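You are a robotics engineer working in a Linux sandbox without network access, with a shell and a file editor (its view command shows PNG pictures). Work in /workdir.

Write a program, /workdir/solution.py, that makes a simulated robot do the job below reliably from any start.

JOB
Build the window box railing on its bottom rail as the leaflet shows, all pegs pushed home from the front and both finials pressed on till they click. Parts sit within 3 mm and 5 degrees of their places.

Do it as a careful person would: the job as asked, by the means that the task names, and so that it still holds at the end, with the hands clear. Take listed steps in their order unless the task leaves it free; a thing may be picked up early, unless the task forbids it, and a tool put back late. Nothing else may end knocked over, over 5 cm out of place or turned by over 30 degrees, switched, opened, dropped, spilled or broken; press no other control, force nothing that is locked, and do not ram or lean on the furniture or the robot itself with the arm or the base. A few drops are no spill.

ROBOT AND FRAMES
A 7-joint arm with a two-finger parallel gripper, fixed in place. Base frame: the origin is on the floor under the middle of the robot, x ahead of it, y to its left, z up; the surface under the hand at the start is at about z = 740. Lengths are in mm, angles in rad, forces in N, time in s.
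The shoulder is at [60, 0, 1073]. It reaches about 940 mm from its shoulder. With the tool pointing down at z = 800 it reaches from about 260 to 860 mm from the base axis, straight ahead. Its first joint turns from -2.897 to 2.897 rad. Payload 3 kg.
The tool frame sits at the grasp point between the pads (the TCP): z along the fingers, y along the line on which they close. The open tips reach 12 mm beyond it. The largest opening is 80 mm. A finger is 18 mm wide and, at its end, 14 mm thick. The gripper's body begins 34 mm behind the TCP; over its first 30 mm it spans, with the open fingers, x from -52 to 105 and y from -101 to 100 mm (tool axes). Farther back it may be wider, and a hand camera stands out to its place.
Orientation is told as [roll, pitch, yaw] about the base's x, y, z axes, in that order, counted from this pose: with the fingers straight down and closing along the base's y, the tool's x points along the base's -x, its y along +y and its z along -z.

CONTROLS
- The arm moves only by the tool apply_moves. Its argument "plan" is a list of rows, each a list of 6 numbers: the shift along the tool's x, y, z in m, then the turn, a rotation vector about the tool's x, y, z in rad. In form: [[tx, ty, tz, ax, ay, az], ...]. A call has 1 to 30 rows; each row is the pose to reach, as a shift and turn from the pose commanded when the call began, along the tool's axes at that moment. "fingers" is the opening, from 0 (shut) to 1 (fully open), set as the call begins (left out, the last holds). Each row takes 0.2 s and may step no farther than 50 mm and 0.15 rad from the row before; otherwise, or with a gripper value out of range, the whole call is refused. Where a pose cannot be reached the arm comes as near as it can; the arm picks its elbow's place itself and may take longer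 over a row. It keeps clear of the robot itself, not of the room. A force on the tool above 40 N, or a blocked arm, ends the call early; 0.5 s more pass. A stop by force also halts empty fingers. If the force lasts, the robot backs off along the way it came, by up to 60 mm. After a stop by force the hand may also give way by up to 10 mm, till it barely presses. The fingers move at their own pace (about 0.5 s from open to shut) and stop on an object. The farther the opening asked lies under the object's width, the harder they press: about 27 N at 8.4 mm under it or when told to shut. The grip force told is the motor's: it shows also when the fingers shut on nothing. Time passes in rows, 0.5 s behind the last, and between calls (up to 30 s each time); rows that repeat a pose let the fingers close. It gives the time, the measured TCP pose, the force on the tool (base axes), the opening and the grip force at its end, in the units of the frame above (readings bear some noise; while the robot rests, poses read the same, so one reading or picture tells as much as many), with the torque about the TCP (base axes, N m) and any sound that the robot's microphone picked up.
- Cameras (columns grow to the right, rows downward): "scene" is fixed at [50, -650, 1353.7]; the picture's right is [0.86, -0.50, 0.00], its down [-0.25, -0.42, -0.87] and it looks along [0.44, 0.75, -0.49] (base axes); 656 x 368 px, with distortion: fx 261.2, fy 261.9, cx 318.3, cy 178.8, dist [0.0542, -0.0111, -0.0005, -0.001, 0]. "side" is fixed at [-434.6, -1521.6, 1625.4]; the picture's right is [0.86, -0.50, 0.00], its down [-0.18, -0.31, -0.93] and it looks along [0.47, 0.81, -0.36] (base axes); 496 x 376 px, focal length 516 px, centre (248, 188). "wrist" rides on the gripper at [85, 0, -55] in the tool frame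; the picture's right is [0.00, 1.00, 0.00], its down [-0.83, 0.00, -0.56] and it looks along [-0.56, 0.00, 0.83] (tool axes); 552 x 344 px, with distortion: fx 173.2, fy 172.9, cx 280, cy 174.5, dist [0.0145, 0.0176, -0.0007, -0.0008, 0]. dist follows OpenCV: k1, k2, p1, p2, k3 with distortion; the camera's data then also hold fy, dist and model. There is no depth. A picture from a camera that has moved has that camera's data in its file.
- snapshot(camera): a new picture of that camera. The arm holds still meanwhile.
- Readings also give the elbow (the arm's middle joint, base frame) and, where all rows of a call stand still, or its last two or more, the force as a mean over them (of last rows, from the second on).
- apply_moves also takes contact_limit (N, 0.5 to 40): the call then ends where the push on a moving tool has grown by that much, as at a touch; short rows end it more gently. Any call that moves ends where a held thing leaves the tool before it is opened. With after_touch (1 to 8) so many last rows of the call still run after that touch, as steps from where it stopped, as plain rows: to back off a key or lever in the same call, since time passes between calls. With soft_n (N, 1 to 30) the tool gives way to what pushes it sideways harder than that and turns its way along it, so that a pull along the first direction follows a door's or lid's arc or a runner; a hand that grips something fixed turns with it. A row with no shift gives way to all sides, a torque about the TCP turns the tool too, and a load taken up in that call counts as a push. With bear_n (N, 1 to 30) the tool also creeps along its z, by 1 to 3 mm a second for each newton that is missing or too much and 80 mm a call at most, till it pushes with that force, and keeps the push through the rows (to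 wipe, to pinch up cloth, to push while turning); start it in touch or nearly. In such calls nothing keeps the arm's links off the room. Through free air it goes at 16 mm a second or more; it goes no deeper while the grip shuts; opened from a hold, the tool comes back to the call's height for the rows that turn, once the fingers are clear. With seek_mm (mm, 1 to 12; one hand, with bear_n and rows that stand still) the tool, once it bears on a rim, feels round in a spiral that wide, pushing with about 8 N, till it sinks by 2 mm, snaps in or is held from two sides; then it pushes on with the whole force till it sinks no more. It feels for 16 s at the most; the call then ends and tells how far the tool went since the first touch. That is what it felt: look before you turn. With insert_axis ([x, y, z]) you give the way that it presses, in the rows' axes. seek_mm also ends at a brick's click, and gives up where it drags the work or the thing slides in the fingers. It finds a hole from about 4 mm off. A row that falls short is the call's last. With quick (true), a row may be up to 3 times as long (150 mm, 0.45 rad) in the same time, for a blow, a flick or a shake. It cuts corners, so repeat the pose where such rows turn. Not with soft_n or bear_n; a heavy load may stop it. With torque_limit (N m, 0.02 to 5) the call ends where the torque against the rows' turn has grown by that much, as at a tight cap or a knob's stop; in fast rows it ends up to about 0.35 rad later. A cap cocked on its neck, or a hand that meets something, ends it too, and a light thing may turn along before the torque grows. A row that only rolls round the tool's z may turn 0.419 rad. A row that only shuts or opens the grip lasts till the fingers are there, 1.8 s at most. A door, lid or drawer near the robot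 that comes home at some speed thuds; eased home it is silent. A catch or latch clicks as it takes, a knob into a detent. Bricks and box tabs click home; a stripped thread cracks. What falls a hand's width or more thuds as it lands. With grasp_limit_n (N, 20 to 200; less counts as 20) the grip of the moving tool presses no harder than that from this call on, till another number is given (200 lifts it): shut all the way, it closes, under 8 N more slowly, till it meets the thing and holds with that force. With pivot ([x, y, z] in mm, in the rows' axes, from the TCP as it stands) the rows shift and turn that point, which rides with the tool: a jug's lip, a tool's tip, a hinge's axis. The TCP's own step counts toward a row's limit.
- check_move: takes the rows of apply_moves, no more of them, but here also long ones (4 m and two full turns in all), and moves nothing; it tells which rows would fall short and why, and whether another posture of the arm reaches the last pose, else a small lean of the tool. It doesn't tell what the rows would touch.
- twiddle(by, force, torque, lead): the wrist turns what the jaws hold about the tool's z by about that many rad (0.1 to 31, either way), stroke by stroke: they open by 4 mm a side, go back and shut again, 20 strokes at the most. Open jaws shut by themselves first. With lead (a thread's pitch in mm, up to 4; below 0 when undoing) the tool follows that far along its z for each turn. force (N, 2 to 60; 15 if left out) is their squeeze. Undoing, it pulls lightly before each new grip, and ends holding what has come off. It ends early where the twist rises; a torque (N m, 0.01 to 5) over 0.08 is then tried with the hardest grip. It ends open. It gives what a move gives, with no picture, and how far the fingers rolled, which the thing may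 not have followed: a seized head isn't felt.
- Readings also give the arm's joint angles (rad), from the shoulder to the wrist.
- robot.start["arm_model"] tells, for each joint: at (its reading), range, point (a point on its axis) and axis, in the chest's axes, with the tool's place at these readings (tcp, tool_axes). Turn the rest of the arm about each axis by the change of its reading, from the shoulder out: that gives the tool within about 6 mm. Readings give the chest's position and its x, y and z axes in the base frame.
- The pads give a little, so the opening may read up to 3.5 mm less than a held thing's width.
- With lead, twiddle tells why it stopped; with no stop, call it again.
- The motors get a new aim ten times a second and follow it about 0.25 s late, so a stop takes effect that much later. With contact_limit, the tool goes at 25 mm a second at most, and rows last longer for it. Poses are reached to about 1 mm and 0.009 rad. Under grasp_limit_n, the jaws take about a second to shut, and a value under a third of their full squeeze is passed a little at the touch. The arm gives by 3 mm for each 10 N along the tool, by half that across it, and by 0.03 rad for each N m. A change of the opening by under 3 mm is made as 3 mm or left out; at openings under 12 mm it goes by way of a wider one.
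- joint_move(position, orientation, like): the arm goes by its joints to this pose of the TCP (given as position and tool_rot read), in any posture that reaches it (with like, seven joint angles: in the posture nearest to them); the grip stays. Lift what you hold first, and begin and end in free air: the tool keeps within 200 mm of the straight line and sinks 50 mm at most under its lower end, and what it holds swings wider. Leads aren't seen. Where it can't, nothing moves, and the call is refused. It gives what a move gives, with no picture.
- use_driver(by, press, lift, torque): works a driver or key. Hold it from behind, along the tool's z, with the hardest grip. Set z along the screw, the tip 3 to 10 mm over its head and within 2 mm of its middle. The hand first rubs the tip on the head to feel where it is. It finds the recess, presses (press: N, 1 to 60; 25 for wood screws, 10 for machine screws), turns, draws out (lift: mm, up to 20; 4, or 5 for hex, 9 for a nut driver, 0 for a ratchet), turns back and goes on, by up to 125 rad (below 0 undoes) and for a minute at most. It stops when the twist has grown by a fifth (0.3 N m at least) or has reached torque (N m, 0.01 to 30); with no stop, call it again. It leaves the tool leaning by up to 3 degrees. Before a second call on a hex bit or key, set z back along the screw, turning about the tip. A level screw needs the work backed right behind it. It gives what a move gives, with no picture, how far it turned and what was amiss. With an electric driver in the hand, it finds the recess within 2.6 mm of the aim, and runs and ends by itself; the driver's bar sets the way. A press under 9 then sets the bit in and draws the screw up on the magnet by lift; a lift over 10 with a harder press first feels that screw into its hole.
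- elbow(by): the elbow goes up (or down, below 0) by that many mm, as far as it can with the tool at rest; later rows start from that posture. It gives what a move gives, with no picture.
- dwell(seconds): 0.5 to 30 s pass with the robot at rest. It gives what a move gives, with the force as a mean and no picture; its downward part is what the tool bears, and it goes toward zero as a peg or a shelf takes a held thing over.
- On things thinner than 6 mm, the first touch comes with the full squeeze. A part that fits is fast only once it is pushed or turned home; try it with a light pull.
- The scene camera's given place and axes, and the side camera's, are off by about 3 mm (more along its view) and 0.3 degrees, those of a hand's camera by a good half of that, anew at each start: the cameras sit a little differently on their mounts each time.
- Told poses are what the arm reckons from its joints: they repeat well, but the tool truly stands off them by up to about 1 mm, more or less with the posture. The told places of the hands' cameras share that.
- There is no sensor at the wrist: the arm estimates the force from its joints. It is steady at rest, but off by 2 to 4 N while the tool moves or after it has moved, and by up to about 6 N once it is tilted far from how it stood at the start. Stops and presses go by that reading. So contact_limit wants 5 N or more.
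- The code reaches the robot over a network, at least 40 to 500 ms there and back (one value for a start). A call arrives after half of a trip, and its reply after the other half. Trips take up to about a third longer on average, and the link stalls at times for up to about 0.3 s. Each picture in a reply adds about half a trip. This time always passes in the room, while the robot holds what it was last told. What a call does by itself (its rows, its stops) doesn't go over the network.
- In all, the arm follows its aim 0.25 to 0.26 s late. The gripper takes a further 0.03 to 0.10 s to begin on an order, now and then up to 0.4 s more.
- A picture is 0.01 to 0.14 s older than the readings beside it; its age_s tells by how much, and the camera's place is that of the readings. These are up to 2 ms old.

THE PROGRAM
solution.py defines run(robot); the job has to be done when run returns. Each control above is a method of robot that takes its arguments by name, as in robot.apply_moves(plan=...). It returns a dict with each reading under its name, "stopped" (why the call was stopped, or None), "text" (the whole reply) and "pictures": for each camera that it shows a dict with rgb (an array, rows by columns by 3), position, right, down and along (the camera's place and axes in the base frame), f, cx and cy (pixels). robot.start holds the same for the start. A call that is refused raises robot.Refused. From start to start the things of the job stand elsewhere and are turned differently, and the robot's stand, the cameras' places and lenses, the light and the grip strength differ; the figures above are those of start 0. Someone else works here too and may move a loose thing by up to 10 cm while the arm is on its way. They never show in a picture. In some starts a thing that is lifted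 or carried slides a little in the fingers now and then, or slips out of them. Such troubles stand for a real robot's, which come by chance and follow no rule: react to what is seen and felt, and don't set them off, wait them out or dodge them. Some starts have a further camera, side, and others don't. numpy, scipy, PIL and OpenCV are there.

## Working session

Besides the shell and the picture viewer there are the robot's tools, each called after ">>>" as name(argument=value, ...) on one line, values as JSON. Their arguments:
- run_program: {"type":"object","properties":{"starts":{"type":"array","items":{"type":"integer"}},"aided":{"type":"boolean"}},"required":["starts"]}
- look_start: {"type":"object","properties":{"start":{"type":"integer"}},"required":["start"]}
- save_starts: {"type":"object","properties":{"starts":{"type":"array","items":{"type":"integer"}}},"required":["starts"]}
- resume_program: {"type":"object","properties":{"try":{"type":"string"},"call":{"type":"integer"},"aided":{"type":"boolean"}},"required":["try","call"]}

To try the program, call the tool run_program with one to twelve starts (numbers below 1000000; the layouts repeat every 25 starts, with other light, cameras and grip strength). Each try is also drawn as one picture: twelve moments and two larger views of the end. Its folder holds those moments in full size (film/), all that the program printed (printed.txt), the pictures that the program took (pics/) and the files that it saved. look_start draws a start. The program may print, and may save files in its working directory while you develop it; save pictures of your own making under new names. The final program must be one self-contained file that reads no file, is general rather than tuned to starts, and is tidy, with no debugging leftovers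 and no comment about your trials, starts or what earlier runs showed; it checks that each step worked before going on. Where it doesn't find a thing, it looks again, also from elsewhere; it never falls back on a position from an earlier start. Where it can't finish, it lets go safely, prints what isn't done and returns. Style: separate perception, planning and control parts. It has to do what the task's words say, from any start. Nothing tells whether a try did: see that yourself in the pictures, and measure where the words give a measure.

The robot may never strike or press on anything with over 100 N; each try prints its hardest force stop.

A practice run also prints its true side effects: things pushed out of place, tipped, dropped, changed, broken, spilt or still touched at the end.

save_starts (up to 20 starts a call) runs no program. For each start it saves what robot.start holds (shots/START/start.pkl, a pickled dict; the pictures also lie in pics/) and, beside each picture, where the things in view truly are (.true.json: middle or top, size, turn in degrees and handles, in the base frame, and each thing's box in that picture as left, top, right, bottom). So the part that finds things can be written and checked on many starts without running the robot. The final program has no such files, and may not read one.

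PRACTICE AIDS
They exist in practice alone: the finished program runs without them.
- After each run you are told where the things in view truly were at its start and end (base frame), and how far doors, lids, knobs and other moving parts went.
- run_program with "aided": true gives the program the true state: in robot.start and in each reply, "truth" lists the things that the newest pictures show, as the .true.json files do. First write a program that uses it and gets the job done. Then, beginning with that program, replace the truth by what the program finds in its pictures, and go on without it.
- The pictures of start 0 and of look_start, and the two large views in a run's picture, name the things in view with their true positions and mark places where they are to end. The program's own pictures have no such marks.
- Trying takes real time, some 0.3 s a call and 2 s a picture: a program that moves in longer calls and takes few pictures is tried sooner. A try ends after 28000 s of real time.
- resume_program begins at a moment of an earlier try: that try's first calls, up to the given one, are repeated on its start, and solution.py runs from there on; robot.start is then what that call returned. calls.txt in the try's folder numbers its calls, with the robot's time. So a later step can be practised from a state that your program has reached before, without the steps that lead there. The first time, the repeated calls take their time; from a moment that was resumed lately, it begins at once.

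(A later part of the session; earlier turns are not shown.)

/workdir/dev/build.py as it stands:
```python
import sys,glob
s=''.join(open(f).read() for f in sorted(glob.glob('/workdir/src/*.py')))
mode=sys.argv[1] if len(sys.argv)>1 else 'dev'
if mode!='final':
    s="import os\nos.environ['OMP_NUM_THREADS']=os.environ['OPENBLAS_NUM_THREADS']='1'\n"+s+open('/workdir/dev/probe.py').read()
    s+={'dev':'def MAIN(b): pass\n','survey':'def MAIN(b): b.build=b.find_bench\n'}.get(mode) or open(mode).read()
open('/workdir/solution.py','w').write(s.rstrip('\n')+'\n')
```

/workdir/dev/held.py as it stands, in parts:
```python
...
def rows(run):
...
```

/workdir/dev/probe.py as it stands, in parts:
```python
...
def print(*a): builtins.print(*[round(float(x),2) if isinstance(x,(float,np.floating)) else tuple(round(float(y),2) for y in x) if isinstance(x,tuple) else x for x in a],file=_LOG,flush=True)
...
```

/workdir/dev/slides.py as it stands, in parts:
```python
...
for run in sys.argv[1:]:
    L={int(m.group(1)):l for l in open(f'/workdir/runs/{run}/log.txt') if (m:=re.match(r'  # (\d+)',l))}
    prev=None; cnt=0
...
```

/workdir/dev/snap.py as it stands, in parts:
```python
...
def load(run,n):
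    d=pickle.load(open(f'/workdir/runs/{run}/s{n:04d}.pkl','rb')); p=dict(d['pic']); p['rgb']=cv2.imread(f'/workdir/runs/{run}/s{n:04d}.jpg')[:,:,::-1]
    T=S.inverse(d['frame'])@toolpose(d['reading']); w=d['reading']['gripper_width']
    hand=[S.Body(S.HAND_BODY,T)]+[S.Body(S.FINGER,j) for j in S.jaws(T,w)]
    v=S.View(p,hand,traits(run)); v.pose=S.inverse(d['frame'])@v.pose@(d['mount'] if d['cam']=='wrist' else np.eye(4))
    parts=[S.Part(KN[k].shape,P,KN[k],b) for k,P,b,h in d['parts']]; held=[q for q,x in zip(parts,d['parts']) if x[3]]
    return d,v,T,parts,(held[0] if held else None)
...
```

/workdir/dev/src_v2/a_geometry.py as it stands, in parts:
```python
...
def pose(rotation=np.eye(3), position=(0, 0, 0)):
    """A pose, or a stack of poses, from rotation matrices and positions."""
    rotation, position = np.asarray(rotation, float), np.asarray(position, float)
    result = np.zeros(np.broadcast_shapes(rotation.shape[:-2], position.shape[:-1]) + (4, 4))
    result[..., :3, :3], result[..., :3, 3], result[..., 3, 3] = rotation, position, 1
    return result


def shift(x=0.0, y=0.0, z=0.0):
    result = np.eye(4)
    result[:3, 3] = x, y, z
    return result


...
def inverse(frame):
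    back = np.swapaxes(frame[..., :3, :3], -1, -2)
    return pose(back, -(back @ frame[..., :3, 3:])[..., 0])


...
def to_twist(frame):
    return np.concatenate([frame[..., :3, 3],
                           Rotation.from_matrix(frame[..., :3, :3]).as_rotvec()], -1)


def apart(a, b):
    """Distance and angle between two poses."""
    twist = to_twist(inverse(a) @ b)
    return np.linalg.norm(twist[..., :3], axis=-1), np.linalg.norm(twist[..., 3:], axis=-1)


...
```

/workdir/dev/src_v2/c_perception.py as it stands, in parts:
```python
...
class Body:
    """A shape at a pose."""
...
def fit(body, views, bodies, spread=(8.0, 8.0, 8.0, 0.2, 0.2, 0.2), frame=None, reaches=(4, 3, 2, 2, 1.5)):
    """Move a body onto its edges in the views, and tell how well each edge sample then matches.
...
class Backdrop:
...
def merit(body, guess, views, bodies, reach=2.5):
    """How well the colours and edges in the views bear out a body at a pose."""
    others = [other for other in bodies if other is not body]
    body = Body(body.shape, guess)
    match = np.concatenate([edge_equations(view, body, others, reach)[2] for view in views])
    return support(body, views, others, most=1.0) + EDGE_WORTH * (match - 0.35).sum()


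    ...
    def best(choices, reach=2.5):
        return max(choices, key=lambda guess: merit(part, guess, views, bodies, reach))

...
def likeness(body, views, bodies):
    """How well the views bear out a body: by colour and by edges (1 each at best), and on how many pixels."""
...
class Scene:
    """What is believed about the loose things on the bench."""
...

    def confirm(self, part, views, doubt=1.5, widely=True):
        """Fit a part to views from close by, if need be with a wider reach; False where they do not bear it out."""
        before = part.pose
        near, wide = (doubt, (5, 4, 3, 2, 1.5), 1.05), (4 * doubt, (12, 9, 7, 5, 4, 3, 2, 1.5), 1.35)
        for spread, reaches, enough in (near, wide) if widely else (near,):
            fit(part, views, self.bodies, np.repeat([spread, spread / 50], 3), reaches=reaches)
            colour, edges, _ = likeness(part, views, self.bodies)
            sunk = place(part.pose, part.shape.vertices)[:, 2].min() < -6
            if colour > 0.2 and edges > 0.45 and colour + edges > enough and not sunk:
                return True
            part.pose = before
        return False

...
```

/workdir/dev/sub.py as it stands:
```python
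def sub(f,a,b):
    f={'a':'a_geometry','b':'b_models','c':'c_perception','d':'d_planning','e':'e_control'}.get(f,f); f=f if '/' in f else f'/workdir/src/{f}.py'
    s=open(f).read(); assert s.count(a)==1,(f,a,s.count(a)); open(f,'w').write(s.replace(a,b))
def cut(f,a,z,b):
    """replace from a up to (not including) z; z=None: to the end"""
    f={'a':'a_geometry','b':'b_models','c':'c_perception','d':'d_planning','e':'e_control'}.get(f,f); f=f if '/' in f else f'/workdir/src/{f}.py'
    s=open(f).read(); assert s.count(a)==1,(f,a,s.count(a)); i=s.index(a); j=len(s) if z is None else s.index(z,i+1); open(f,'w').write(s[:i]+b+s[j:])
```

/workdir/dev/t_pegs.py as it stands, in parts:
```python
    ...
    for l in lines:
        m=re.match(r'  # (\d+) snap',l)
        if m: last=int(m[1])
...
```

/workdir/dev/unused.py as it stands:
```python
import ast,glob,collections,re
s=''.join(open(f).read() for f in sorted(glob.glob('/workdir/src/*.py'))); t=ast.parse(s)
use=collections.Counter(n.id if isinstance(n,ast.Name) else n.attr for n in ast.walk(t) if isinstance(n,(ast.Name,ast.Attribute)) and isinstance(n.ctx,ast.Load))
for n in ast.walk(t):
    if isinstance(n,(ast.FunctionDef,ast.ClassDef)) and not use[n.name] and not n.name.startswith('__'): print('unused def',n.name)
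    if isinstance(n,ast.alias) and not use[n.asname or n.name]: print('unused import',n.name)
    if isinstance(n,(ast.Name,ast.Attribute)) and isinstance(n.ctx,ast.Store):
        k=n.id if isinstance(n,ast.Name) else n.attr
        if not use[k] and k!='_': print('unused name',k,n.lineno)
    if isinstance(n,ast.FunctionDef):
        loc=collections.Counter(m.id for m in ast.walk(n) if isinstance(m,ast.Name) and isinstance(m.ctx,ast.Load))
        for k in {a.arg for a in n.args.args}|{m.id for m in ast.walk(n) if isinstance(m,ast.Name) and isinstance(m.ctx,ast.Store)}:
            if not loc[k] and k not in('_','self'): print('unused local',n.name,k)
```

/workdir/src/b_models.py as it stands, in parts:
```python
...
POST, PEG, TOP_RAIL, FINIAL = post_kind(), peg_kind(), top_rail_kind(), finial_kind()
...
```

```bash
cd /workdir/dev; ls -d ../runs/0{17,18,20,21,22,30,36}_start* | wc -l; cat > t_slid2.py <<'EOF'
from snap import *
import time,re,os
from S import *
n_all=0; rows=[]
for run in sorted(os.path.basename(p) for pat in sys.argv[1:] for p in glob.glob(f'/workdir/runs/{pat}_start*')):
    if not os.path.exists(f'/workdir/runs/{run}/log.txt'): continue
    lines=open(f'/workdir/runs/{run}/log.txt').read().split('\n')
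    for a,b in zip(lines,lines[1:]):
        m=re.match(r'  # (\d+) snap',a)
        if m and b.lower().strip().startswith('confirm peg'):
            n=int(m[1])
            try: d,v,T,parts,held=load(run,n)
            except Exception as e: continue
            p=min((p for p in parts if p.kind.name=='peg'),key=lambda p:np.linalg.norm(p.pose[:3,3]-(T@shift(z=50))[:3,3]))
            sc=Scene(np.random.default_rng(0)); sc.parts=parts; views=[v]
            ok=sc.confirm(p,views); first=p.pose
            if not ok: continue
            m0=merit(p,first,views,sc.bodies,1.5); l0=likeness(p,views,sc.bodies); best=(m0,first,l0)
            for dx in (-6,6):
                p.pose=first@shift(dx); fit(p,views,sc.bodies,np.repeat([1.5,.03],3),reaches=(5,4,3,2,1.5))
                mm=merit(p,p.pose,views,sc.bodies,1.5)
                if mm>best[0]: best=(mm,p.pose,likeness(p,views,sc.bodies))
            n_all+=1; tw=to_twist(inverse(first)@best[1])
            inhole=first[2,3]>35 and abs(abs(first[1,3])-200)<4
            rows.append((inhole,best[0]/max(m0,1),np.linalg.norm(tw[:3]),l0[1]))
            if np.linalg.norm(tw[:3])>1.5 and best[0]>1.08*m0: print(run,n,'hole' if inhole else 'loose',first[:3,3].round(),tw[:3].round(1),round(m0),round(best[0]),np.round(l0[:2],2),np.round(best[2][:2],2),flush=True)
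R=np.array(rows); print(n_all,'hole',R[:,0].sum(),'changed>1.5mm at any gain',[(int(((R[:,0]==h)&(R[:,2]>1.5)).sum())) for h in (0,1)],'edges pct loose',np.percentile(R[R[:,0]==0,3],[1,5,25,50]))
EOF
time python t_slid2.py 036 030 020 018
```

```text
59
018_start102 162 loose [ 179. -293.    7.] [ 6.6 -0.3  0.2] 633 1793 [0.62 0.46] [1.  0.9]
036_start327 78 loose [ 175. -297.   10.] [-4.6 -3.8 -0.7] 1037 1662 [0.87 0.58] [1.   0.84]
036_start327 111 loose [ 175. -298.    7.] [-7.  -0.6 -0.1] 619 1230 [0.88 0.6 ] [1.  0.9]
036_start327 114 loose [ 175. -298.    7.] [-6.5 -0.2 -0.1] 768 1300 [0.87 0.67] [1.  0.9]
036_start339 471 hole [ -31. -199.  199.] [-3.4 -0.4 -2.7] 726 798 [0.91 0.89] [0.92 0.92]
279 hole 174.0 changed>1.5mm at any gain [8, 5] edges pct loose [0.58 0.81 0.87 0.9 ]
real	0m51.208s
user	0m49.781s
sys	0m0.273s
```

```bash
cd /workdir && cp -r src dev/src_v3 && PYTHONPATH=dev python - <<'EOF'
from sub import *
sub('c','''            fit(part, views, self.bodies, np.repeat([spread, spread / 50], 3), reaches=reaches)
            colour, edges, _ = likeness(part, views, self.bodies)
''','''            self.refit(part, views, np.repeat([spread, spread / 50], 3), reaches)
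            colour, edges, _ = likeness(part, views, self.bodies)
''')
sub('c','''    def confirm(self, part, views, doubt=1.5, widely=True):
''','''    def refit(self, part, views, spread, reaches):
        """Fit a part to some views; a peg also from a little along its length, as its rims look much alike."""
        others = [body for body in self.bodies if body is not part]
        rivals = [Body(part.shape, part.pose @ shift(x)) for x in (-6, 6) if part.kind is PEG]
        for body in [part] + rivals:
            fit(body, views, others, spread, reaches=reaches)
        for rival in rivals:
            if merit(rival, rival.pose, views, others, 1.5) > 1.2 * abs(merit(part, part.pose, views, others, 1.5)):
                part.pose = rival.pose

    def confirm(self, part, views, doubt=1.5, widely=True):
''')
EOF
cd dev; cat > t_slid3.py <<'EOF'
from snap import *
import time,re,os
from S import *
n_all=0
for run in sorted(os.path.basename(p) for pat in sys.argv[1:] for p in glob.glob(f'/workdir/runs/{pat}_start*')):
    if not os.path.exists(f'/workdir/runs/{run}/log.txt'): continue
    lines=open(f'/workdir/runs/{run}/log.txt').read().split('\n')
    for a,b in zip(lines,lines[1:]):
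        m=re.match(r'  # (\d+) snap',a)
        if m and b.lower().strip().startswith('confirm peg'):
            n=int(m[1])
            try: d,v,T,parts,held=load(run,n)
            except Exception as e: continue
            p=min((p for p in parts if p.kind.name=='peg'),key=lambda p:np.linalg.norm(p.pose[:3,3]-(T@shift(z=50))[:3,3]))
            sc=Scene(np.random.default_rng(0)); sc.parts=parts; views=[v]; p0=p.pose
            ok=sc.confirm(p,views); new=p.pose; ln=likeness(p,views,sc.bodies); p.pose=p0
            sc.refit=lambda part,views,spread,reaches:fit(part,views,sc.bodies,spread,reaches=reaches)
            ok0=sc.confirm(p,views); n_all+=1
            if ok!=ok0 or apart(new,p.pose)[0]>0.01: print(run,n,ok0,ok,p.pose[:3,3].round(1),new[:3,3].round(1),np.round(likeness(p,views,sc.bodies)[:2],2),np.round(ln[:2],2),flush=True)
print(n_all)
EOF
python t_slid3.py 036 030 020 018 017 021 022; grep -h REFUSED ../runs/0{17,18,20,21,22,30,36}_start*/log.txt | sed 's/.*REFUSED//' | cut -c1-200 | sed 's/it found no way there; nothing moved//' | head -50
```

```text
018_start102 162 True True [ 179.3 -292.7    7.3] [ 173.2 -290.5    6.1] [0.62 0.46] [1.   0.92]
036_start327 78 True True [ 175.2 -297.2    9.8] [ 171.3 -300.7    6.4] [0.87 0.58] [1.   0.83]
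036_start327 111 True True [ 175.  -297.9    7.3] [ 169.8 -302.3    8.3] [0.88 0.6 ] [1.   0.92]
036_start327 114 True True [ 174.9 -298.     6.7] [ 170.  -302.2    8.5] [0.87 0.67] [1.  0.9]
591
  FROM [0.182, -0.145, 0.656, 2.747, 2.044, -0.408, 0.028] TO [0.24, -0.046, 0.578, 2.818, 1.275, -0.055, -0.073]
  FROM [1.34, 0.056, -0.737, 2.613, -0.777, 0.972, 0.929] TO [2.139, 0.168, -1.692, 2.844, -1.552, 0.754, 0.533]
  FROM [0.113, -0.094, 0.525, 2.58, 2.222, -0.405, 0.045] TO [0.343, 0.017, 0.53, 2.706, 1.514, -0.17, -0.181]
  FROM [0.745, -0.012, -0.421, 2.782, -1.229, 0.853, 0.028] TO [1.574, 0.023, -1.278, 2.874, -1.9, 0.932, 0.052]
  FROM [-0.714, 0.22, 0.66, 2.62, 2.257, -0.182, -1.124] TO [-0.716, -0.08, 0.648, 2.817, 1.926, 0.544, -0.313]
  FROM [-0.714, 0.22, 0.66, 2.62, 2.257, -0.182, -1.124] TO [-0.778, -0.052, 0.589, 2.781, 1.834, 0.367, -0.544]
  FROM [-0.058, 0.126, -0.737, 2.621, -1.377, 0.218, -1.237] TO [0.498, 0.311, -1.366, 2.681, -2.114, -0.29, -1.782]
  FROM [-0.058, 0.126, -0.737, 2.621, -1.377, 0.218, -1.237] TO [0.517, 0.329, -1.255, 2.702, -2.074, -0.33, -1.959]
  FROM [-0.431, 0.012, -0.337, 2.796, -2.091, -0.115, -0.773] TO [-0.019, 0.138, -0.673, 2.596, -2.505, -0.381, -0.136]
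  FROM [-0.349, 0.047, -0.115, 2.786, -2.332, -0.021, -0.243] TO [0.147, 0.433, -0.468, 2.46, -2.463, -0.427, 0.332]
  FROM [-0.349, 0.047, -0.115, 2.786, -2.332, -0.021, -0.243] TO [0.095, 0.402, -0.483, 2.496, -2.487, -0.421, 0.282]
  FROM [-0.349, 0.047, -0.115, 2.786, -2.332, -0.021, -0.243] TO [0.111, 0.404, -0.497, 2.479, -2.499, -0.439, 0.3]
  FROM [0.155, 0.038, 0.696, 2.62, 1.855, -0.384, 0.232] TO [-0.052, -0.114, 0.704, 2.78, 1.081, 0.079, -0.105]
  FROM [-0.192, -0.241, -0.232, 2.562, -2.056, -0.346, -1.358] TO [0.033, -0.202, -0.299, 2.688, -1.517, 0.047, -1.799]
  FROM [-0.192, -0.241, -0.232, 2.562, -2.056, -0.346, -1.358] TO [-0.192, -0.351, -0.026, 2.877, -1.478, 0.203, -1.766]
  FROM [-0.192, -0.241, -0.232, 2.562, -2.056, -0.346, -1.358] TO [-0.048, -0.509, -0.119, 2.833, -1.389, 0.084, -1.848]
```

```bash
cd /workdir && python dev/build.py final && cp solution.py dev/final_v3.py && python dev/unused.py; awk 'length>120' solution.py | wc -l; python -B -c "import solution; print(solution.run)"; python -m pyflakes solution.py 2>&1 | head; grep -nE "open\(|pickle|imread|imwrite|truth|\.save|\.load|os\.|sleep|TODO|debug|start [0-9]|trial|earlier run" solution.py; wc -l solution.py; head -40 solution.py; rm -rf __pycache__
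```

```text
unused def run
0
<function run at 0x7f61c6d7ec00>
python3.13: No module named pyflakes
1279:        others, trials, figures = [body for body in self.bodies if body is not part], [], []
1282:            trials.append(trial := Body(part.shape, moved(part.pose, depth * pads[:3, 2])))
1283:            fit(trial, [view], others, (0.5, 0.6, 1.0, 0.005, 0.008, 0.005), pads, (3, 2, 1.5))
1284:            gains = np.minimum(view.gain(*shown_pixels(view, trial, others)), 1.0)
1285:            match = edge_equations(view, trial, others, 2.0)[2]
1289:        best, (margin, least) = trials[scores.argmax()].pose, (0.12, 4.5) if suspect else (0.25, 9.5)
2432 solution.py
"""Build the window box railing on its bottom rail, in the order of the leaflet.

The file has five parts: geometry (poses and solids), models (the kit, the bench and the
hand), perception, planning and control. Lengths are in mm, angles in rad, and a pose is a
4 x 4 matrix.
"""
import itertools
from collections import Counter
from contextlib import contextmanager, suppress
from dataclasses import dataclass, field
from functools import lru_cache

import cv2
import numpy as np
from scipy import linalg, ndimage
from scipy.sparse.csgraph import dijkstra
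from scipy.spatial.transform import Rotation

# ======================================================================================
# GEOMETRY
# ======================================================================================

X, Y, Z = np.eye(3)
DEG = np.pi / 180


def unit(v):
    v = np.asarray(v, float)
    return v / np.maximum(np.linalg.norm(v, axis=-1, keepdims=True), 1e-12)


def cross(a, b):
    return np.stack([a[..., 1] * b[..., 2] - a[..., 2] * b[..., 1],
                     a[..., 2] * b[..., 0] - a[..., 0] * b[..., 2],
                     a[..., 0] * b[..., 1] - a[..., 1] * b[..., 0]], -1)


def pose(rotation=np.eye(3), position=(0, 0, 0)):
    """A pose, or a stack of poses, from rotation matrices and positions."""
    rotation, position = np.asarray(rotation, float), np.asarray(position, float)
```

```bash
cd /workdir && sed -i -E '/def in_hand/,$ s/\btrial(s?)\b/rival\1/g' src/c_perception.py && python dev/build.py final && cp solution.py dev/final_v3.py && grep -n "trial" solution.py; sed -n '/def in_hand/,/^# ====/p' solution.py | head -24; awk 'length>120' solution.py | wc -l; python -B -c "import solution"; ls; md5sum solution.py
```

```text
    def in_hand(self, part, tool, view, slants, suspect):
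        """See whether a held part has slid between the pads; it takes less to think so if the grip is suspect.

        slants tells, as angles from the tool's z toward its x, the ways that have been downward of late.
        """
        others, rivals, figures = [body for body in self.bodies if body is not part], [], []
        for slant, depth in itertools.product(slants, range(0, 31, 3)):
            pads = tool @ turn(slant * Y)
            rivals.append(rival := Body(part.shape, moved(part.pose, depth * pads[:3, 2])))
            fit(rival, [view], others, (0.5, 0.6, 1.0, 0.005, 0.008, 0.005), pads, (3, 2, 1.5))
            gains = np.minimum(view.gain(*shown_pixels(view, rival, others)), 1.0)
            match = edge_equations(view, rival, others, 2.0)[2]
            figures.append((gains.sum(), len(gains), (match - 0.3).sum(), len(match)))
        colour, area, edges, length = np.transpose(figures)
        scores = 0.6 * colour / (area.mean() + 1) + edges / (length.mean() + 1)
        best, (margin, least) = rivals[scores.argmax()].pose, (0.12, 4.5) if suspect else (0.25, 9.5)
        if scores.max() > scores[0] + margin and apart(best, part.pose)[0] > least:
            part.pose = best


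# ======================================================================================
0
dev
pics
runs
shots
solution.py
src
start0
v
02cee93108d197d8fd723f2fc9d6fa38  solution.py
```

>>> run_program(starts=[352,364,367,350,353,358,361,362,363,368,372,359], aided=false)

```text
start 352: the program ran to its end; ended at 1166 s after 651 calls; force stops 1, the hardest at 41 N; side effects: none; picture: runs/037_start352/film.png
truly, at the start (base frame, mm): heart board middle [-14.0, 672.0, 824.0], turned -45.0 degrees; fir board middle [-64.0, 721.0, 824.0], turned -45.0 degrees; heart board middle [-22.0, 764.0, 824.0], turned -45.0 degrees; fir board middle [28.0, 714.0, 824.0], turned -45.0 degrees; heart board middle [113.0, 799.0, 824.0], turned -45.0 degrees; fir board middle [70.0, 757.0, 824.0], turned -45.0 degrees; heart board middle [21.0, 806.0, 824.0], turned -45.0 degrees; railing post middle [365.0, 383.0, 757.0], turned -127.0 degrees; peg middle [481.0, 461.0, 747.0], turned -179.0 degrees; railing post middle [448.0, 299.0, 774.0], turned -153.0 degrees; peg middle [509.0, 272.0, 760.0], turned -45.0 degrees; peg middle [535.0, 247.0, 760.0], turned -45.0 degrees; top rail middle [194.0, 456.0, 767.0], turned -45.0 degrees; finial middle [328.0, 216.0, 764.0], turned -61.0 degrees; finial middle [453.0, 208.0, 764.0], turned -53.0 degrees
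truly, at the end (base frame, mm): heart board middle [412.0, 457.0, 858.0], turned -45.0 degrees; fir board middle [304.0, 566.0, 858.0], turned -45.0 degrees; heart board middle [340.0, 529.0, 858.0], turned -45.0 degrees; fir board middle [376.0, 493.0, 858.0], turned -45.0 degrees; heart board middle [195.0, 674.0, 858.0], turned -45.0 degrees; fir board middle [232.0, 638.0, 858.0], turned -45.0 degrees; heart board middle [268.0, 601.0, 858.0], turned -45.0 degrees; railing post middle [446.0, 425.0, 870.0], turned 135.0 degrees; peg middle [439.0, 418.0, 939.0], turned -45.0 degrees; peg middle [156.0, 700.0, 939.0], turned -45.0 degrees; railing post middle [163.0, 707.0, 870.0], turned -45.0 degrees; peg middle [438.0, 418.0, 784.0], turned -45.0 degrees; peg middle [156.0, 700.0, 784.0], turned -44.0 degrees; top rail middle [304.0, 566.0, 941.0], turned -45.0 degrees; finial middle [163.0, 707.0, 980.0], turned -126.0 degrees; finial middle [446.0, 425.0, 980.0], turned 96.0 degrees
At the finials, the part has slipped out; trying anew.
At the finials, the finial is not where it was; trying anew.
At the finials, the fingers missed the finial; trying anew.
The railing is built.

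start 364: the program ran to its end; ended at 954 s after 567 calls; force stops 1, the hardest at 42 N; side effects: none; picture: runs/037_start364/film.png
truly, at the start (base frame, mm): heart board middle [365.0, 535.0, 824.0], turned -90.0 degrees; fir board middle [365.0, 605.0, 824.0], turned -90.0 degrees; heart board middle [425.0, 605.0, 824.0], turned -90.0 degrees; fir board middle [425.0, 535.0, 824.0], turned -90.0 degrees; heart board middle [545.0, 535.0, 824.0], turned -90.0 degrees; fir board middle [485.0, 535.0, 824.0], turned -90.0 degrees; heart board middle [485.0, 605.0, 824.0], turned -90.0 degrees; railing post middle [266.0, -55.0, 757.0], turned 164.0 degrees; peg middle [452.0, -82.0, 760.0], turned -90.0 degrees; railing post middle [398.0, -47.0, 781.0], turned -91.0 degrees; peg middle [452.0, -118.0, 760.0], turned -90.0 degrees; peg middle [452.0, -154.0, 760.0], turned -90.0 degrees; top rail middle [360.0, 235.0, 767.0], turned -90.0 degrees; finial middle [329.0, -51.0, 756.0], turned -159.0 degrees; finial middle [354.0, -136.0, 764.0], turned -68.0 degrees; railing leaflet middle [691.0, 232.0, 873.0], turned -88.0 degrees
truly, at the end (base frame, mm): heart board middle [515.0, 82.0, 858.0], turned -90.0 degrees; fir board middle [515.0, 235.0, 858.0], turned -90.0 degrees; heart board middle [515.0, 184.0, 858.0], turned -90.0 degrees; fir board middle [515.0, 133.0, 858.0], turned -90.0 degrees; heart board middle [515.0, 388.0, 858.0], turned 90.0 degrees; fir board middle [515.0, 337.0, 858.0], turned -90.0 degrees; heart board middle [515.0, 286.0, 858.0], turned -90.0 degrees; railing post middle [515.0, 435.0, 869.0], turned 90.0 degrees; peg middle [506.0, 35.0, 939.0], turned -90.0 degrees; peg middle [505.0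, 435.0, 785.0], turned -88.0 degrees; railing post middle [515.0, 35.0, 869.0], turned 90.0 degrees; peg middle [505.0, 35.0, 784.0], turned -90.0 degrees; peg middle [505.0, 435.0, 939.0], turned -90.0 degrees; top rail middle [515.0, 235.0, 941.0], turned -90.0 degrees; finial middle [515.0, 35.0, 980.0], turned -158.0 degrees; finial middle [515.0, 435.0, 980.0], turned -31.0 degrees
truly, parts that move: cordless screwdriver chuck turns from 0 (shut) to 360 (open) degrees: -0 at the start, -0 to -0 on the way, -0 at the end
At the upper pegs, no peg can be brought in; trying anew.
The railing is built.

start 367: the program ran to its end; ended at 833 s after 528 calls; force stops 2, the hardest at 40 N; side effects: none; picture: runs/037_start367/film.png
truly, at the start (base frame, mm): heart board middle [601.0, 85.0, 824.0], turned -135.0 degrees; fir board middle [651.0, 134.0, 824.0], turned -135.0 degrees; heart board middle [693.0, 92.0, 824.0], turned -135.0 degrees; fir board middle [643.0, 42.0, 824.0], turned -135.0 degrees; heart board middle [728.0, -42.0, 824.0], turned -135.0 degrees; fir board middle [686.0, 0.0, 824.0], turned -135.0 degrees; heart board middle [735.0, 49.0, 824.0], turned -135.0 degrees; railing post middle [392.0, -539.0, 757.0], turned -174.0 degrees; peg middle [252.0, -388.0, 760.0], turned -135.0 degrees; peg middle [227.0, -413.0, 760.0], turned -135.0 degrees; railing post middle [462.0, -326.0, 841.0], turned -10.0 degrees; peg middle [201.0, -439.0, 760.0], turned -135.0 degrees; peg middle [176.0, -464.0, 760.0], turned -135.0 degrees; top rail middle [385.0, -124.0, 767.0], turned -135.0 degrees; finial middle [171.0, -327.0, 764.0], turned -144.0 degrees; finial middle [106.0, -308.0, 764.0], turned -152.0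 degrees
truly, at the end (base frame, mm): heart board middle [386.0, -342.0, 858.0], turned -135.0 degrees; fir board middle [495.0, -233.0, 858.0], turned -135.0 degrees; heart board middle [459.0, -270.0, 858.0], turned -135.0 degrees; fir board middle [423.0, -306.0, 858.0], turned -135.0 degrees; heart board middle [603.0, -125.0, 858.0], turned -135.0 degrees; fir board middle [567.0, -161.0, 858.0], turned -135.0 degrees; heart board middle [531.0, -197.0, 858.0], turned -135.0 degrees; railing post middle [354.0, -375.0, 869.0], turned 45.0 degrees; peg middle [347.0, -369.0, 939.0], turned -135.0 degrees; peg middle [630.0, -85.0, 939.0], turned -135.0 degrees; railing post middle [637.0, -92.0, 869.0], turned 45.0 degrees; peg middle [347.0, -368.0, 784.0], turned -135.0 degrees; peg middle [629.0, -85.0, 784.0], turned -134.0 degrees; top rail middle [495.0, -234.0, 941.0], turned -135.0 degrees; finial middle [637.0, -92.0, 980.0], turned -118.0 degrees; finial middle [354.0, -375.0, 980.0], turned -129.0 degrees
At the posts, the post is not where it was; trying anew.
The railing is built.

start 350: the program ran to its end; ended at 780 s after 485 calls; force stops 2, the hardest at 40 N; side effects: none; picture: runs/037_start350/film.png
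truly, at the start (base frame, mm): heart board middle [415.0, 485.0, 824.0], turned -90.0 degrees; fir board middle [415.0, 555.0, 824.0], turned -90.0 degrees; heart board middle [475.0, 555.0, 824.0], turned -90.0 degrees; fir board middle [475.0, 485.0, 824.0], turned -90.0 degrees; heart board middle [595.0, 485.0, 824.0], turned -90.0 degrees; fir board middle [535.0, 485.0, 824.0], turned -90.0 degrees; heart board middle [535.0, 555.0, 824.0], turned -90.0 degrees; railing post middle [762.0, -237.0, 757.0], turned 93.0 degrees; peg middle [503.0, -96.0, 760.0], turned -88.0 degrees; peg middle [502.0, -132.0, 760.0], turned -90.0 degrees; railing post middle [441.0, -73.0, 760.0], turned 107.0 degrees; peg middle [502.0, -168.0, 760.0], turned -90.0 degrees; peg middle [502.0, -204.0, 760.0], turned -90.0 degrees; top rail middle [430.0, 181.0, 767.0], turned -90.0 degrees; finial middle [411.0, -126.0, 764.0], turned -80.0 degrees; finial middle [410.0, -185.0, 764.0], turned -90.0 degrees
truly, at the end (base frame, mm): heart board middle [565.0, 32.0, 858.0], turned -90.0 degrees; fir board middle [565.0, 185.0, 858.0], turned -90.0 degrees; heart board middle [565.0, 134.0, 858.0], turned -90.0 degrees; fir board middle [565.0, 83.0, 858.0], turned -90.0 degrees; heart board middle [565.0, 338.0, 858.0], turned -90.0 degrees; fir board middle [565.0, 287.0, 858.0], turned -90.0 degrees; heart board middle [565.0, 236.0, 858.0], turned -90.0 degrees; railing post middle [565.0, 385.0, 869.0], turned 90.0 degrees; peg middle [556.0, -15.0, 939.0], turned -90.0 degrees; peg middle [556.0, 385.0, 939.0], turned -90.0 degrees; railing post middle [565.0, -15.0, 869.0], turned -90.0 degrees; peg middle [555.0, -15.0, 784.0], turned -89.0 degrees; peg middle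 [555.0, 385.0, 784.0], turned -89.0 degrees; top rail middle [566.0, 185.0, 941.0], turned -90.0 degrees; finial middle [565.0, -15.0, 980.0], turned -53.0 degrees; finial middle [565.0, 385.0, 980.0], turned -30.0 degrees
The heart board has slid in the fingers; allowing for it.
The heart board has slid in the fingers; allowing for it.
The railing is built.

start 353: the program ran to its end; ended at 1083 s after 597 calls; force stops 4, the hardest at 48 N; side effects: none; picture: runs/037_start353/film.png
truly, at the start (base frame, mm): heart board middle [21.0, 636.0, 824.0], turned -45.0 degrees; fir board middle [-28.0, 686.0, 824.0], turned -45.0 degrees; heart board middle [14.0, 728.0, 824.0], turned -45.0 degrees; fir board middle [64.0, 679.0, 824.0], turned -45.0 degrees; heart board middle [148.0, 764.0, 824.0], turned -45.0 degrees; fir board middle [106.0, 721.0, 824.0], turned -45.0 degrees; heart board middle [57.0, 771.0, 824.0], turned -45.0 degrees; railing post middle [378.0, 400.0, 840.0], turned 132.0 degrees; peg middle [494.0, 287.0, 760.0], turned -45.0 degrees; peg middle [519.0, 262.0, 760.0], turned -45.0 degrees; railing post middle [664.0, 506.0, 757.0], turned -106.0 degrees; peg middle [545.0, 237.0, 760.0], turned -45.0 degrees; peg middle [570.0, 211.0, 760.0], turned -45.0 degrees; top rail middle [230.0, 421.0, 767.0], turned -45.0 degrees; finial middle [425.0, 358.0, 764.0], turned -59.0 degrees; finial middle [431.0, 219.0, 764.0], turned -64.0 degrees
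truly, at the end (base frame, mm): heart board middle [448.0, 422.0, 858.0], turned -45.0 degrees; fir board middle [339.0, 530.0, 858.0], turned -45.0 degrees; heart board middle [376.0, 494.0, 858.0], turned -45.0 degrees; fir board middle [412.0, 458.0, 858.0], turned -45.0 degrees; heart board middle [231.0, 639.0, 858.0], turned -45.0 degrees; fir board middle [267.0, 602.0, 858.0], turned -45.0 degrees; heart board middle [303.0, 566.0, 858.0], turned -45.0 degrees; railing post middle [198.0, 672.0, 869.0], turned 135.0 degrees; peg middle [192.0, 665.0, 784.0], turned -45.0 degrees; peg middle [474.0, 382.0, 784.0], turned -47.0 degrees; railing post middle [481.0, 389.0, 869.0], turned 135.0 degrees; peg middle [191.0, 665.0, 939.0], turned -45.0 degrees; peg middle [474.0, 383.0, 939.0], turned -45.0 degrees; top rail middle [340.0, 531.0, 941.0], turned -45.0 degrees; finial middle [481.0, 389.0, 980.0], turned 24.0 degrees; finial middle [198.0, 672.0, 980.0], turned -9.0 degrees
The peg has slid in the fingers; allowing for it.
The peg has slid in the fingers; allowing for it.
The peg has slid in the fingers; allowing for it.
At the upper pegs, the peg cannot be put in with this grip; trying anew.
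At the finials, the finial is not where it was; trying anew.
The railing is built.

start 358: the program ran to its end; ended at 771 s after 491 calls; force stops 2, the hardest at 42 N; side effects: none; picture: runs/037_start358/film.png
truly, at the start (base frame, mm): heart board middle [415.0, 535.0, 824.0], turned -90.0 degrees; fir board middle [415.0, 605.0, 824.0], turned -90.0 degrees; heart board middle [475.0, 605.0, 824.0], turned -90.0 degrees; fir board middle [475.0, 535.0, 824.0], turned -90.0 degrees; heart board middle [595.0, 535.0, 824.0], turned -90.0 degrees; fir board middle [535.0, 535.0, 824.0], turned -90.0 degrees; heart board middle [535.0, 605.0, 824.0], turned -90.0 degrees; railing post middle [476.0, 85.0, 757.0], turned -82.0 degrees; peg middle [502.0, -46.0, 760.0], turned -90.0 degrees; peg middle [502.0, -82.0, 760.0], turned -90.0 degrees; railing post middle [683.0, -48.0, 757.0], turned 26.0 degrees; peg middle [502.0, -118.0, 760.0], turned -90.0 degrees; peg middle [482.0, -191.0, 747.0], turned 76.0 degrees; top rail middle [409.0, 235.0, 767.0], turned -90.0 degrees; finial middle [518.0, 26.0, 764.0], turned -79.0 degrees; finial middle [325.0, -135.0, 764.0], turned -126.0 degrees
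truly, at the end (base frame, mm): heart board middle [565.0, 82.0, 858.0], turned -90.0 degrees; fir board middle [565.0, 235.0, 858.0], turned -90.0 degrees; heart board middle [565.0, 184.0, 858.0], turned -90.0 degrees; fir board middle [565.0, 133.0, 858.0], turned -90.0 degrees; heart board middle [565.0, 388.0, 858.0], turned -90.0 degrees; fir board middle [565.0, 337.0, 858.0], turned -90.0 degrees; heart board middle [565.0, 286.0, 858.0], turned -90.0 degrees; railing post middle [565.0, 35.0, 869.0], turned 90.0 degrees; peg middle [555.0, 435.0, 784.0], turned -89.0 degrees; peg middle [555.0, 34.0, 784.0], turned -90.0 degrees; railing post middle [565.0, 435.0, 869.0], turned 90.0 degrees; peg middle [555.0, 435.0, 939.0], turned -90.0 degrees; peg middle [556.0, 35.0, 939.0], turned 90.0 degrees; top rail middle [565.0, 235.0, 941.0], turned -90.0 degrees; finial middle [565.0, 435.0, 980.0], turned 22.0 degrees; finial middle [565.0, 35.0, 980.0], turned -104.0 degrees
The railing is built.

start 361: the program ran to its end; ended at 791 s after 464 calls; force stops 2, the hardest at 42 N; side effects: none; picture: runs/037_start361/film.png
truly, at the start (base frame, mm): heart board middle [21.0, 636.0, 824.0], turned -45.0 degrees; fir board middle [-29.0, 686.0, 824.0], turned -45.0 degrees; heart board middle [14.0, 728.0, 824.0], turned -45.0 degrees; fir board middle [63.0, 679.0, 824.0], turned -45.0 degrees; heart board middle [148.0, 764.0, 824.0], turned -45.0 degrees; fir board middle [106.0, 721.0, 824.0], turned -45.0 degrees; heart board middle [56.0, 771.0, 824.0], turned -45.0 degrees; railing post middle [379.0, 372.0, 757.0], turned -128.0 degrees; peg middle [519.0, 262.0, 760.0], turned -45.0 degrees; railing post middle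 [457.0, 283.0, 769.0], turned -46.0 degrees; peg middle [545.0, 237.0, 760.0], turned -45.0 degrees; peg middle [570.0, 211.0, 760.0], turned -45.0 degrees; top rail middle [230.0, 421.0, 767.0], turned -45.0 degrees; finial middle [403.0, 173.0, 764.0], turned -40.0 degrees; finial middle [469.0, 105.0, 764.0], turned -39.0 degrees; railing leaflet middle [479.0, 636.0, 873.0], turned -48.0 degrees
truly, at the end (base frame, mm): heart board middle [448.0, 422.0, 858.0], turned -45.0 degrees; fir board middle [339.0, 530.0, 858.0], turned -45.0 degrees; heart board middle [376.0, 494.0, 858.0], turned -45.0 degrees; fir board middle [411.0, 458.0, 858.0], turned -45.0 degrees; heart board middle [231.0, 639.0, 858.0], turned -45.0 degrees; fir board middle [267.0, 602.0, 858.0], turned -45.0 degrees; heart board middle [303.0, 566.0, 858.0], turned -45.0 degrees; railing post middle [481.0, 389.0, 869.0], turned 135.0 degrees; peg middle [474.0, 383.0, 939.0], turned -45.0 degrees; peg middle [191.0, 665.0, 939.0], turned -45.0 degrees; railing post middle [198.0, 672.0, 869.0], turned -45.0 degrees; peg middle [474.0, 383.0, 784.0], turned -45.0 degrees; peg middle [191.0, 665.0, 784.0], turned -44.0 degrees; top rail middle [339.0, 531.0, 941.0], turned -45.0 degrees; finial middle [481.0, 389.0, 980.0], turned -17.0 degrees; finial middle [198.0, 672.0, 980.0], turned 45.0 degrees
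The railing is built.

start 362: the program ran to its end; ended at 805 s after 518 calls; force stops 2, the hardest at 44 N; side effects: none; picture: runs/037_start362/film.png
truly, at the start (base frame, mm): heart board middle [415.0, 485.0, 824.0], turned -90.0 degrees; fir board middle [415.0, 555.0, 824.0], turned -90.0 degrees; heart board middle [475.0, 555.0, 824.0], turned -90.0 degrees; fir board middle [475.0, 485.0, 824.0], turned -90.0 degrees; heart board middle [595.0, 485.0, 824.0], turned -90.0 degrees; fir board middle [535.0, 485.0, 824.0], turned -90.0 degrees; heart board middle [535.0, 555.0, 824.0], turned -90.0 degrees; railing post middle [344.0, -23.0, 757.0], turned 21.0 degrees; peg middle [483.0, -46.0, 747.0], turned -129.0 degrees; peg middle [502.0, -132.0, 760.0], turned -87.0 degrees; railing post middle [453.0, -116.0, 773.0], turned 99.0 degrees; peg middle [502.0, -168.0, 760.0], turned -90.0 degrees; peg middle [502.0, -204.0, 760.0], turned -90.0 degrees; top rail middle [410.0, 185.0, 767.0], turned -90.0 degrees; finial middle [476.0, -13.0, 764.0], turned -74.0 degrees; finial middle [435.0, -157.0, 764.0], turned -98.0 degrees
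truly, at the end (base frame, mm): heart board middle [565.0, 32.0, 858.0], turned -90.0 degrees; fir board middle [565.0, 185.0, 858.0], turned -90.0 degrees; heart board middle [565.0, 134.0, 858.0], turned -90.0 degrees; fir board middle [565.0, 83.0, 858.0], turned -90.0 degrees; heart board middle [565.0, 338.0, 858.0], turned -90.0 degrees; fir board middle [565.0, 287.0, 858.0], turned -90.0 degrees; heart board middle [565.0, 236.0, 858.0], turned -90.0 degrees; railing post middle [565.0, -15.0, 870.0], turned -90.0 degrees; peg middle [555.0, -15.0, 785.0], turned -90.0 degrees; peg middle [556.0, -15.0, 939.0], turned -90.0 degrees; railing post middle [565.0, 385.0, 870.0], turned -90.0 degrees; peg middle [556.0, 385.0, 939.0], turned -90.0 degrees; peg middle [555.0, 385.0, 784.0], turned -89.0 degrees; top rail middle [565.0, 185.0, 941.0], turned -90.0 degrees; finial middle [565.0, -15.0, 980.0], turned -53.0 degrees; finial middle [565.0, 385.0, 980.0], turned 1.0 degrees
At the posts, the post is not where it was; trying anew.
The railing is built.

start 363: the program ran to its end; ended at 882 s after 514 calls; force stops 3, the hardest at 42 N; side effects: none; picture: runs/037_start363/film.png
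truly, at the start (base frame, mm): heart board middle [127.0, 601.0, 824.0], turned -45.0 degrees; fir board middle [78.0, 651.0, 824.0], turned -45.0 degrees; heart board middle [120.0, 693.0, 824.0], turned -45.0 degrees; fir board middle [169.0, 644.0, 824.0], turned -45.0 degrees; heart board middle [254.0, 728.0, 824.0], turned -45.0 degrees; fir board middle [212.0, 686.0, 824.0], turned -45.0 degrees; heart board middle [162.0, 735.0, 824.0], turned -45.0 degrees; railing post middle [551.0, 274.0, 840.0], turned 69.0 degrees; peg middle [572.0, 222.0, 749.0], turned -89.0 degrees; peg middle [625.0, 227.0, 760.0], turned -45.0 degrees; railing post middle [471.0, 135.0, 757.0], turned 98.0 degrees; peg middle [651.0, 201.0, 760.0], turned -45.0 degrees; peg middle [676.0, 176.0, 760.0], turned -45.0 degrees; top rail middle [336.0, 386.0, 767.0], turned -45.0 degrees; finial middle [548.0, 173.0, 764.0], turned -45.0 degrees; finial middle [575.0, 69.0, 764.0], turned -45.0 degrees
truly, at the end (base frame, mm): heart board middle [554.0, 387.0, 858.0], turned -45.0 degrees; fir board middle [445.0, 495.0, 858.0], turned -45.0 degrees; heart board middle [482.0, 459.0, 858.0], turned -45.0 degrees; fir board middle [517.0, 423.0, 858.0], turned -45.0 degrees; heart board middle [337.0, 603.0, 858.0], turned -45.0 degrees; fir board middle [373.0, 567.0, 858.0], turned -45.0 degrees; heart board middle [409.0, 531.0, 858.0], turned -45.0 degrees; railing post middle [304.0, 636.0, 870.0], turned 135.0 degrees; peg middle [580.0, 348.0, 939.0], turned -45.0 degrees; peg middle [297.0, 630.0, 939.0], turned -45.0 degrees; railing post middle [587.0, 354.0, 870.0], turned 135.0 degrees; peg middle [580.0, 347.0, 784.0], turned -45.0 degrees; peg middle [297.0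, 629.0, 784.0], turned -44.0 degrees; top rail middle [445.0, 496.0, 941.0], turned -45.0 degrees; finial middle [304.0, 636.0, 980.0], turned 17.0 degrees; finial middle [587.0, 354.0, 980.0], turned -22.0 degrees
At the finials, the finial is not where it was; trying anew.
The railing is built.

start 368: the program ran to its end; ended at 871 s after 493 calls; force stops 2, the hardest at 43 N; side effects: none; picture: runs/037_start368/film.png
truly, at the start (base frame, mm): heart board middle [57.0, 672.0, 824.0], turned -45.0 degrees; fir board middle [7.0, 721.0, 824.0], turned -45.0 degrees; heart board middle [49.0, 764.0, 824.0], turned -45.0 degrees; fir board middle [99.0, 714.0, 824.0], turned -45.0 degrees; heart board middle [184.0, 799.0, 824.0], turned -45.0 degrees; fir board middle [141.0, 757.0, 824.0], turned -45.0 degrees; heart board middle [92.0, 806.0, 824.0], turned -45.0 degrees; railing post middle [394.0, 597.0, 840.0], turned -40.0 degrees; peg middle [529.0, 323.0, 760.0], turned -45.0 degrees; peg middle [555.0, 297.0, 760.0], turned -45.0 degrees; railing post middle [586.0, 219.0, 771.0], turned -135.0 degrees; peg middle [580.0, 272.0, 760.0], turned -47.0 degrees; peg middle [540.0, 246.0, 749.0], turned -92.0 degrees; top rail middle [265.0, 456.0, 767.0], turned -45.0 degrees; finial middle [363.0, 262.0, 764.0], turned -76.0 degrees; finial middle [516.0, 178.0, 764.0], turned -48.0 degrees
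truly, at the end (base frame, mm): heart board middle [483.0, 457.0, 858.0], turned -45.0 degrees; fir board middle [375.0, 565.0, 858.0], turned -45.0 degrees; heart board middle [411.0, 529.0, 858.0], turned -45.0 degrees; fir board middle [447.0, 493.0, 858.0], turned -45.0 degrees; heart board middle [266.0, 674.0, 858.0], turned -45.0 degrees; fir board middle [303.0, 638.0, 858.0], turned -45.0 degrees; heart board middle [339.0, 601.0, 858.0], turned -45.0 degrees; railing post middle [234.0, 707.0, 869.0], turned -45.0 degrees; peg middle [227.0, 700.0, 785.0], turned -42.0 degrees; peg middle [509.0, 418.0, 784.0], turned -45.0 degrees; railing post middle [516.0, 424.0, 869.0], turned 135.0 degrees; peg middle [226.0, 699.0, 939.0], turned -45.0 degrees; peg middle [510.0, 418.0, 939.0], turned -45.0 degrees; top rail middle [375.0, 566.0, 941.0], turned -45.0 degrees; finial middle [516.0, 424.0, 980.0], turned -74.0 degrees; finial middle [234.0, 707.0, 980.0], turned 25.0 degrees
The railing is built.

start 372: the program ran to its end; ended at 933 s after 517 calls; force stops 1, the hardest at 42 N; side effects: none; picture: runs/037_start372/film.png
truly, at the start (base frame, mm): heart board middle [415.0, 535.0, 824.0], turned -90.0 degrees; fir board middle [415.0, 605.0, 824.0], turned -90.0 degrees; heart board middle [475.0, 605.0, 824.0], turned -90.0 degrees; fir board middle [475.0, 535.0, 824.0], turned -90.0 degrees; heart board middle [595.0, 535.0, 824.0], turned -90.0 degrees; fir board middle [535.0, 535.0, 824.0], turned -90.0 degrees; heart board middle [535.0, 605.0, 824.0], turned -90.0 degrees; railing post middle [500.0, 174.0, 757.0], turned -18.0 degrees; peg middle [502.0, -46.0, 760.0], turned -90.0 degrees; peg middle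 [502.0, -82.0, 760.0], turned -90.0 degrees; railing post middle [674.0, -41.0, 757.0], turned -161.0 degrees; peg middle [502.0, -118.0, 760.0], turned -90.0 degrees; peg middle [502.0, -154.0, 760.0], turned -90.0 degrees; top rail middle [410.0, 235.0, 767.0], turned -90.0 degrees; finial middle [345.0, -53.0, 764.0], turned -127.0 degrees; finial middle [321.0, -117.0, 764.0], turned -90.0 degrees
truly, at the end (base frame, mm): heart board middle [565.0, 82.0, 858.0], turned -90.0 degrees; fir board middle [565.0, 235.0, 858.0], turned -90.0 degrees; heart board middle [565.0, 184.0, 858.0], turned -90.0 degrees; fir board middle [565.0, 133.0, 858.0], turned -90.0 degrees; heart board middle [565.0, 388.0, 858.0], turned -90.0 degrees; fir board middle [565.0, 337.0, 858.0], turned -90.0 degrees; heart board middle [565.0, 286.0, 858.0], turned -90.0 degrees; railing post middle [565.0, 35.0, 869.0], turned 90.0 degrees; peg middle [555.0, 434.0, 939.0], turned -90.0 degrees; peg middle [556.0, 35.0, 939.0], turned -90.0 degrees; railing post middle [565.0, 435.0, 869.0], turned 90.0 degrees; peg middle [555.0, 35.0, 784.0], turned -90.0 degrees; peg middle [555.0, 435.0, 784.0], turned -90.0 degrees; top rail middle [565.0, 235.0, 941.0], turned -90.0 degrees; finial middle [565.0, 35.0, 980.0], turned -133.0 degrees; finial middle [565.0, 435.0, 980.0], turned -50.0 degrees
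At the finials, the finial is not where it was; trying anew.
The railing is built.

start 359: the program ran to its end; ended at 1211 s after 696 calls; force stops 2, the hardest at 41 N; side effects: none; picture: runs/037_start359/film.png
truly, at the start (base frame, mm): heart board middle [57.0, 672.0, 824.0], turned -45.0 degrees; fir board middle [7.0, 721.0, 824.0], turned -45.0 degrees; heart board middle [49.0, 764.0, 824.0], turned -45.0 degrees; fir board middle [99.0, 714.0, 824.0], turned -45.0 degrees; heart board middle [184.0, 799.0, 824.0], turned -45.0 degrees; fir board middle [141.0, 757.0, 824.0], turned -45.0 degrees; heart board middle [92.0, 806.0, 824.0], turned -45.0 degrees; railing post middle [410.0, 417.0, 757.0], turned -141.0 degrees; peg middle [499.0, 286.0, 749.0], turned -53.0 degrees; peg middle [555.0, 297.0, 760.0], turned -45.0 degrees; railing post middle [440.0, 169.0, 757.0], turned 34.0 degrees; peg middle [580.0, 272.0, 760.0], turned -45.0 degrees; peg middle [606.0, 246.0, 760.0], turned -45.0 degrees; top rail middle [265.0, 456.0, 767.0], turned -45.0 degrees; finial middle [485.0, 247.0, 756.0], turned 99.0 degrees; finial middle [530.0, 207.0, 764.0], turned -39.0 degrees
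truly, at the end (base frame, mm): heart board middle [483.0, 457.0, 858.0], turned -45.0 degrees; fir board middle [375.0, 565.0, 858.0], turned -45.0 degrees; heart board middle [411.0, 529.0, 858.0], turned -45.0 degrees; fir board middle [447.0, 493.0, 858.0], turned -45.0 degrees; heart board middle [266.0, 674.0, 858.0], turned -45.0 degrees; fir board middle [303.0, 637.0, 858.0], turned -45.0 degrees; heart board middle [339.0, 601.0, 858.0], turned -45.0 degrees; railing post middle [516.0, 425.0, 869.0], turned -45.0 degrees; peg middle [510.0, 419.0, 939.0], turned -45.0 degrees; peg middle [227.0, 700.0, 939.0], turned -45.0 degrees; railing post middle [234.0, 707.0, 869.0], turned 135.0 degrees; peg middle [509.0, 417.0, 784.0], turned -46.0 degrees; peg middle [227.0, 700.0, 784.0], turned -43.0 degrees; top rail middle [375.0, 566.0, 941.0], turned -45.0 degrees; finial middle [234.0, 707.0, 980.0], turned -132.0 degrees; finial middle [516.0, 425.0, 980.0], turned -172.0 degrees
At the posts, the post is not where it was; trying anew.
At the posts, the part has slipped out; trying anew.
At the finials, the arm was stopped: the held thing left the tool; the commanded pose is now the measured one; trying anew.
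The finial has slid in the fingers; allowing for it.
At the finials, the finial is not where it should be; trying anew.
The railing is built.
```

```bash
cd /workdir
cd dev && python - <<'EOF'
import cv2,numpy as np
ims=[cv2.imread(f'/workdir/runs/037_start{s}/film.png')[600:] for s in (353,359,358)]
cv2.imwrite('/workdir/v/a.png',np.vstack(ims))
EOF
```

```text
(no output)
```

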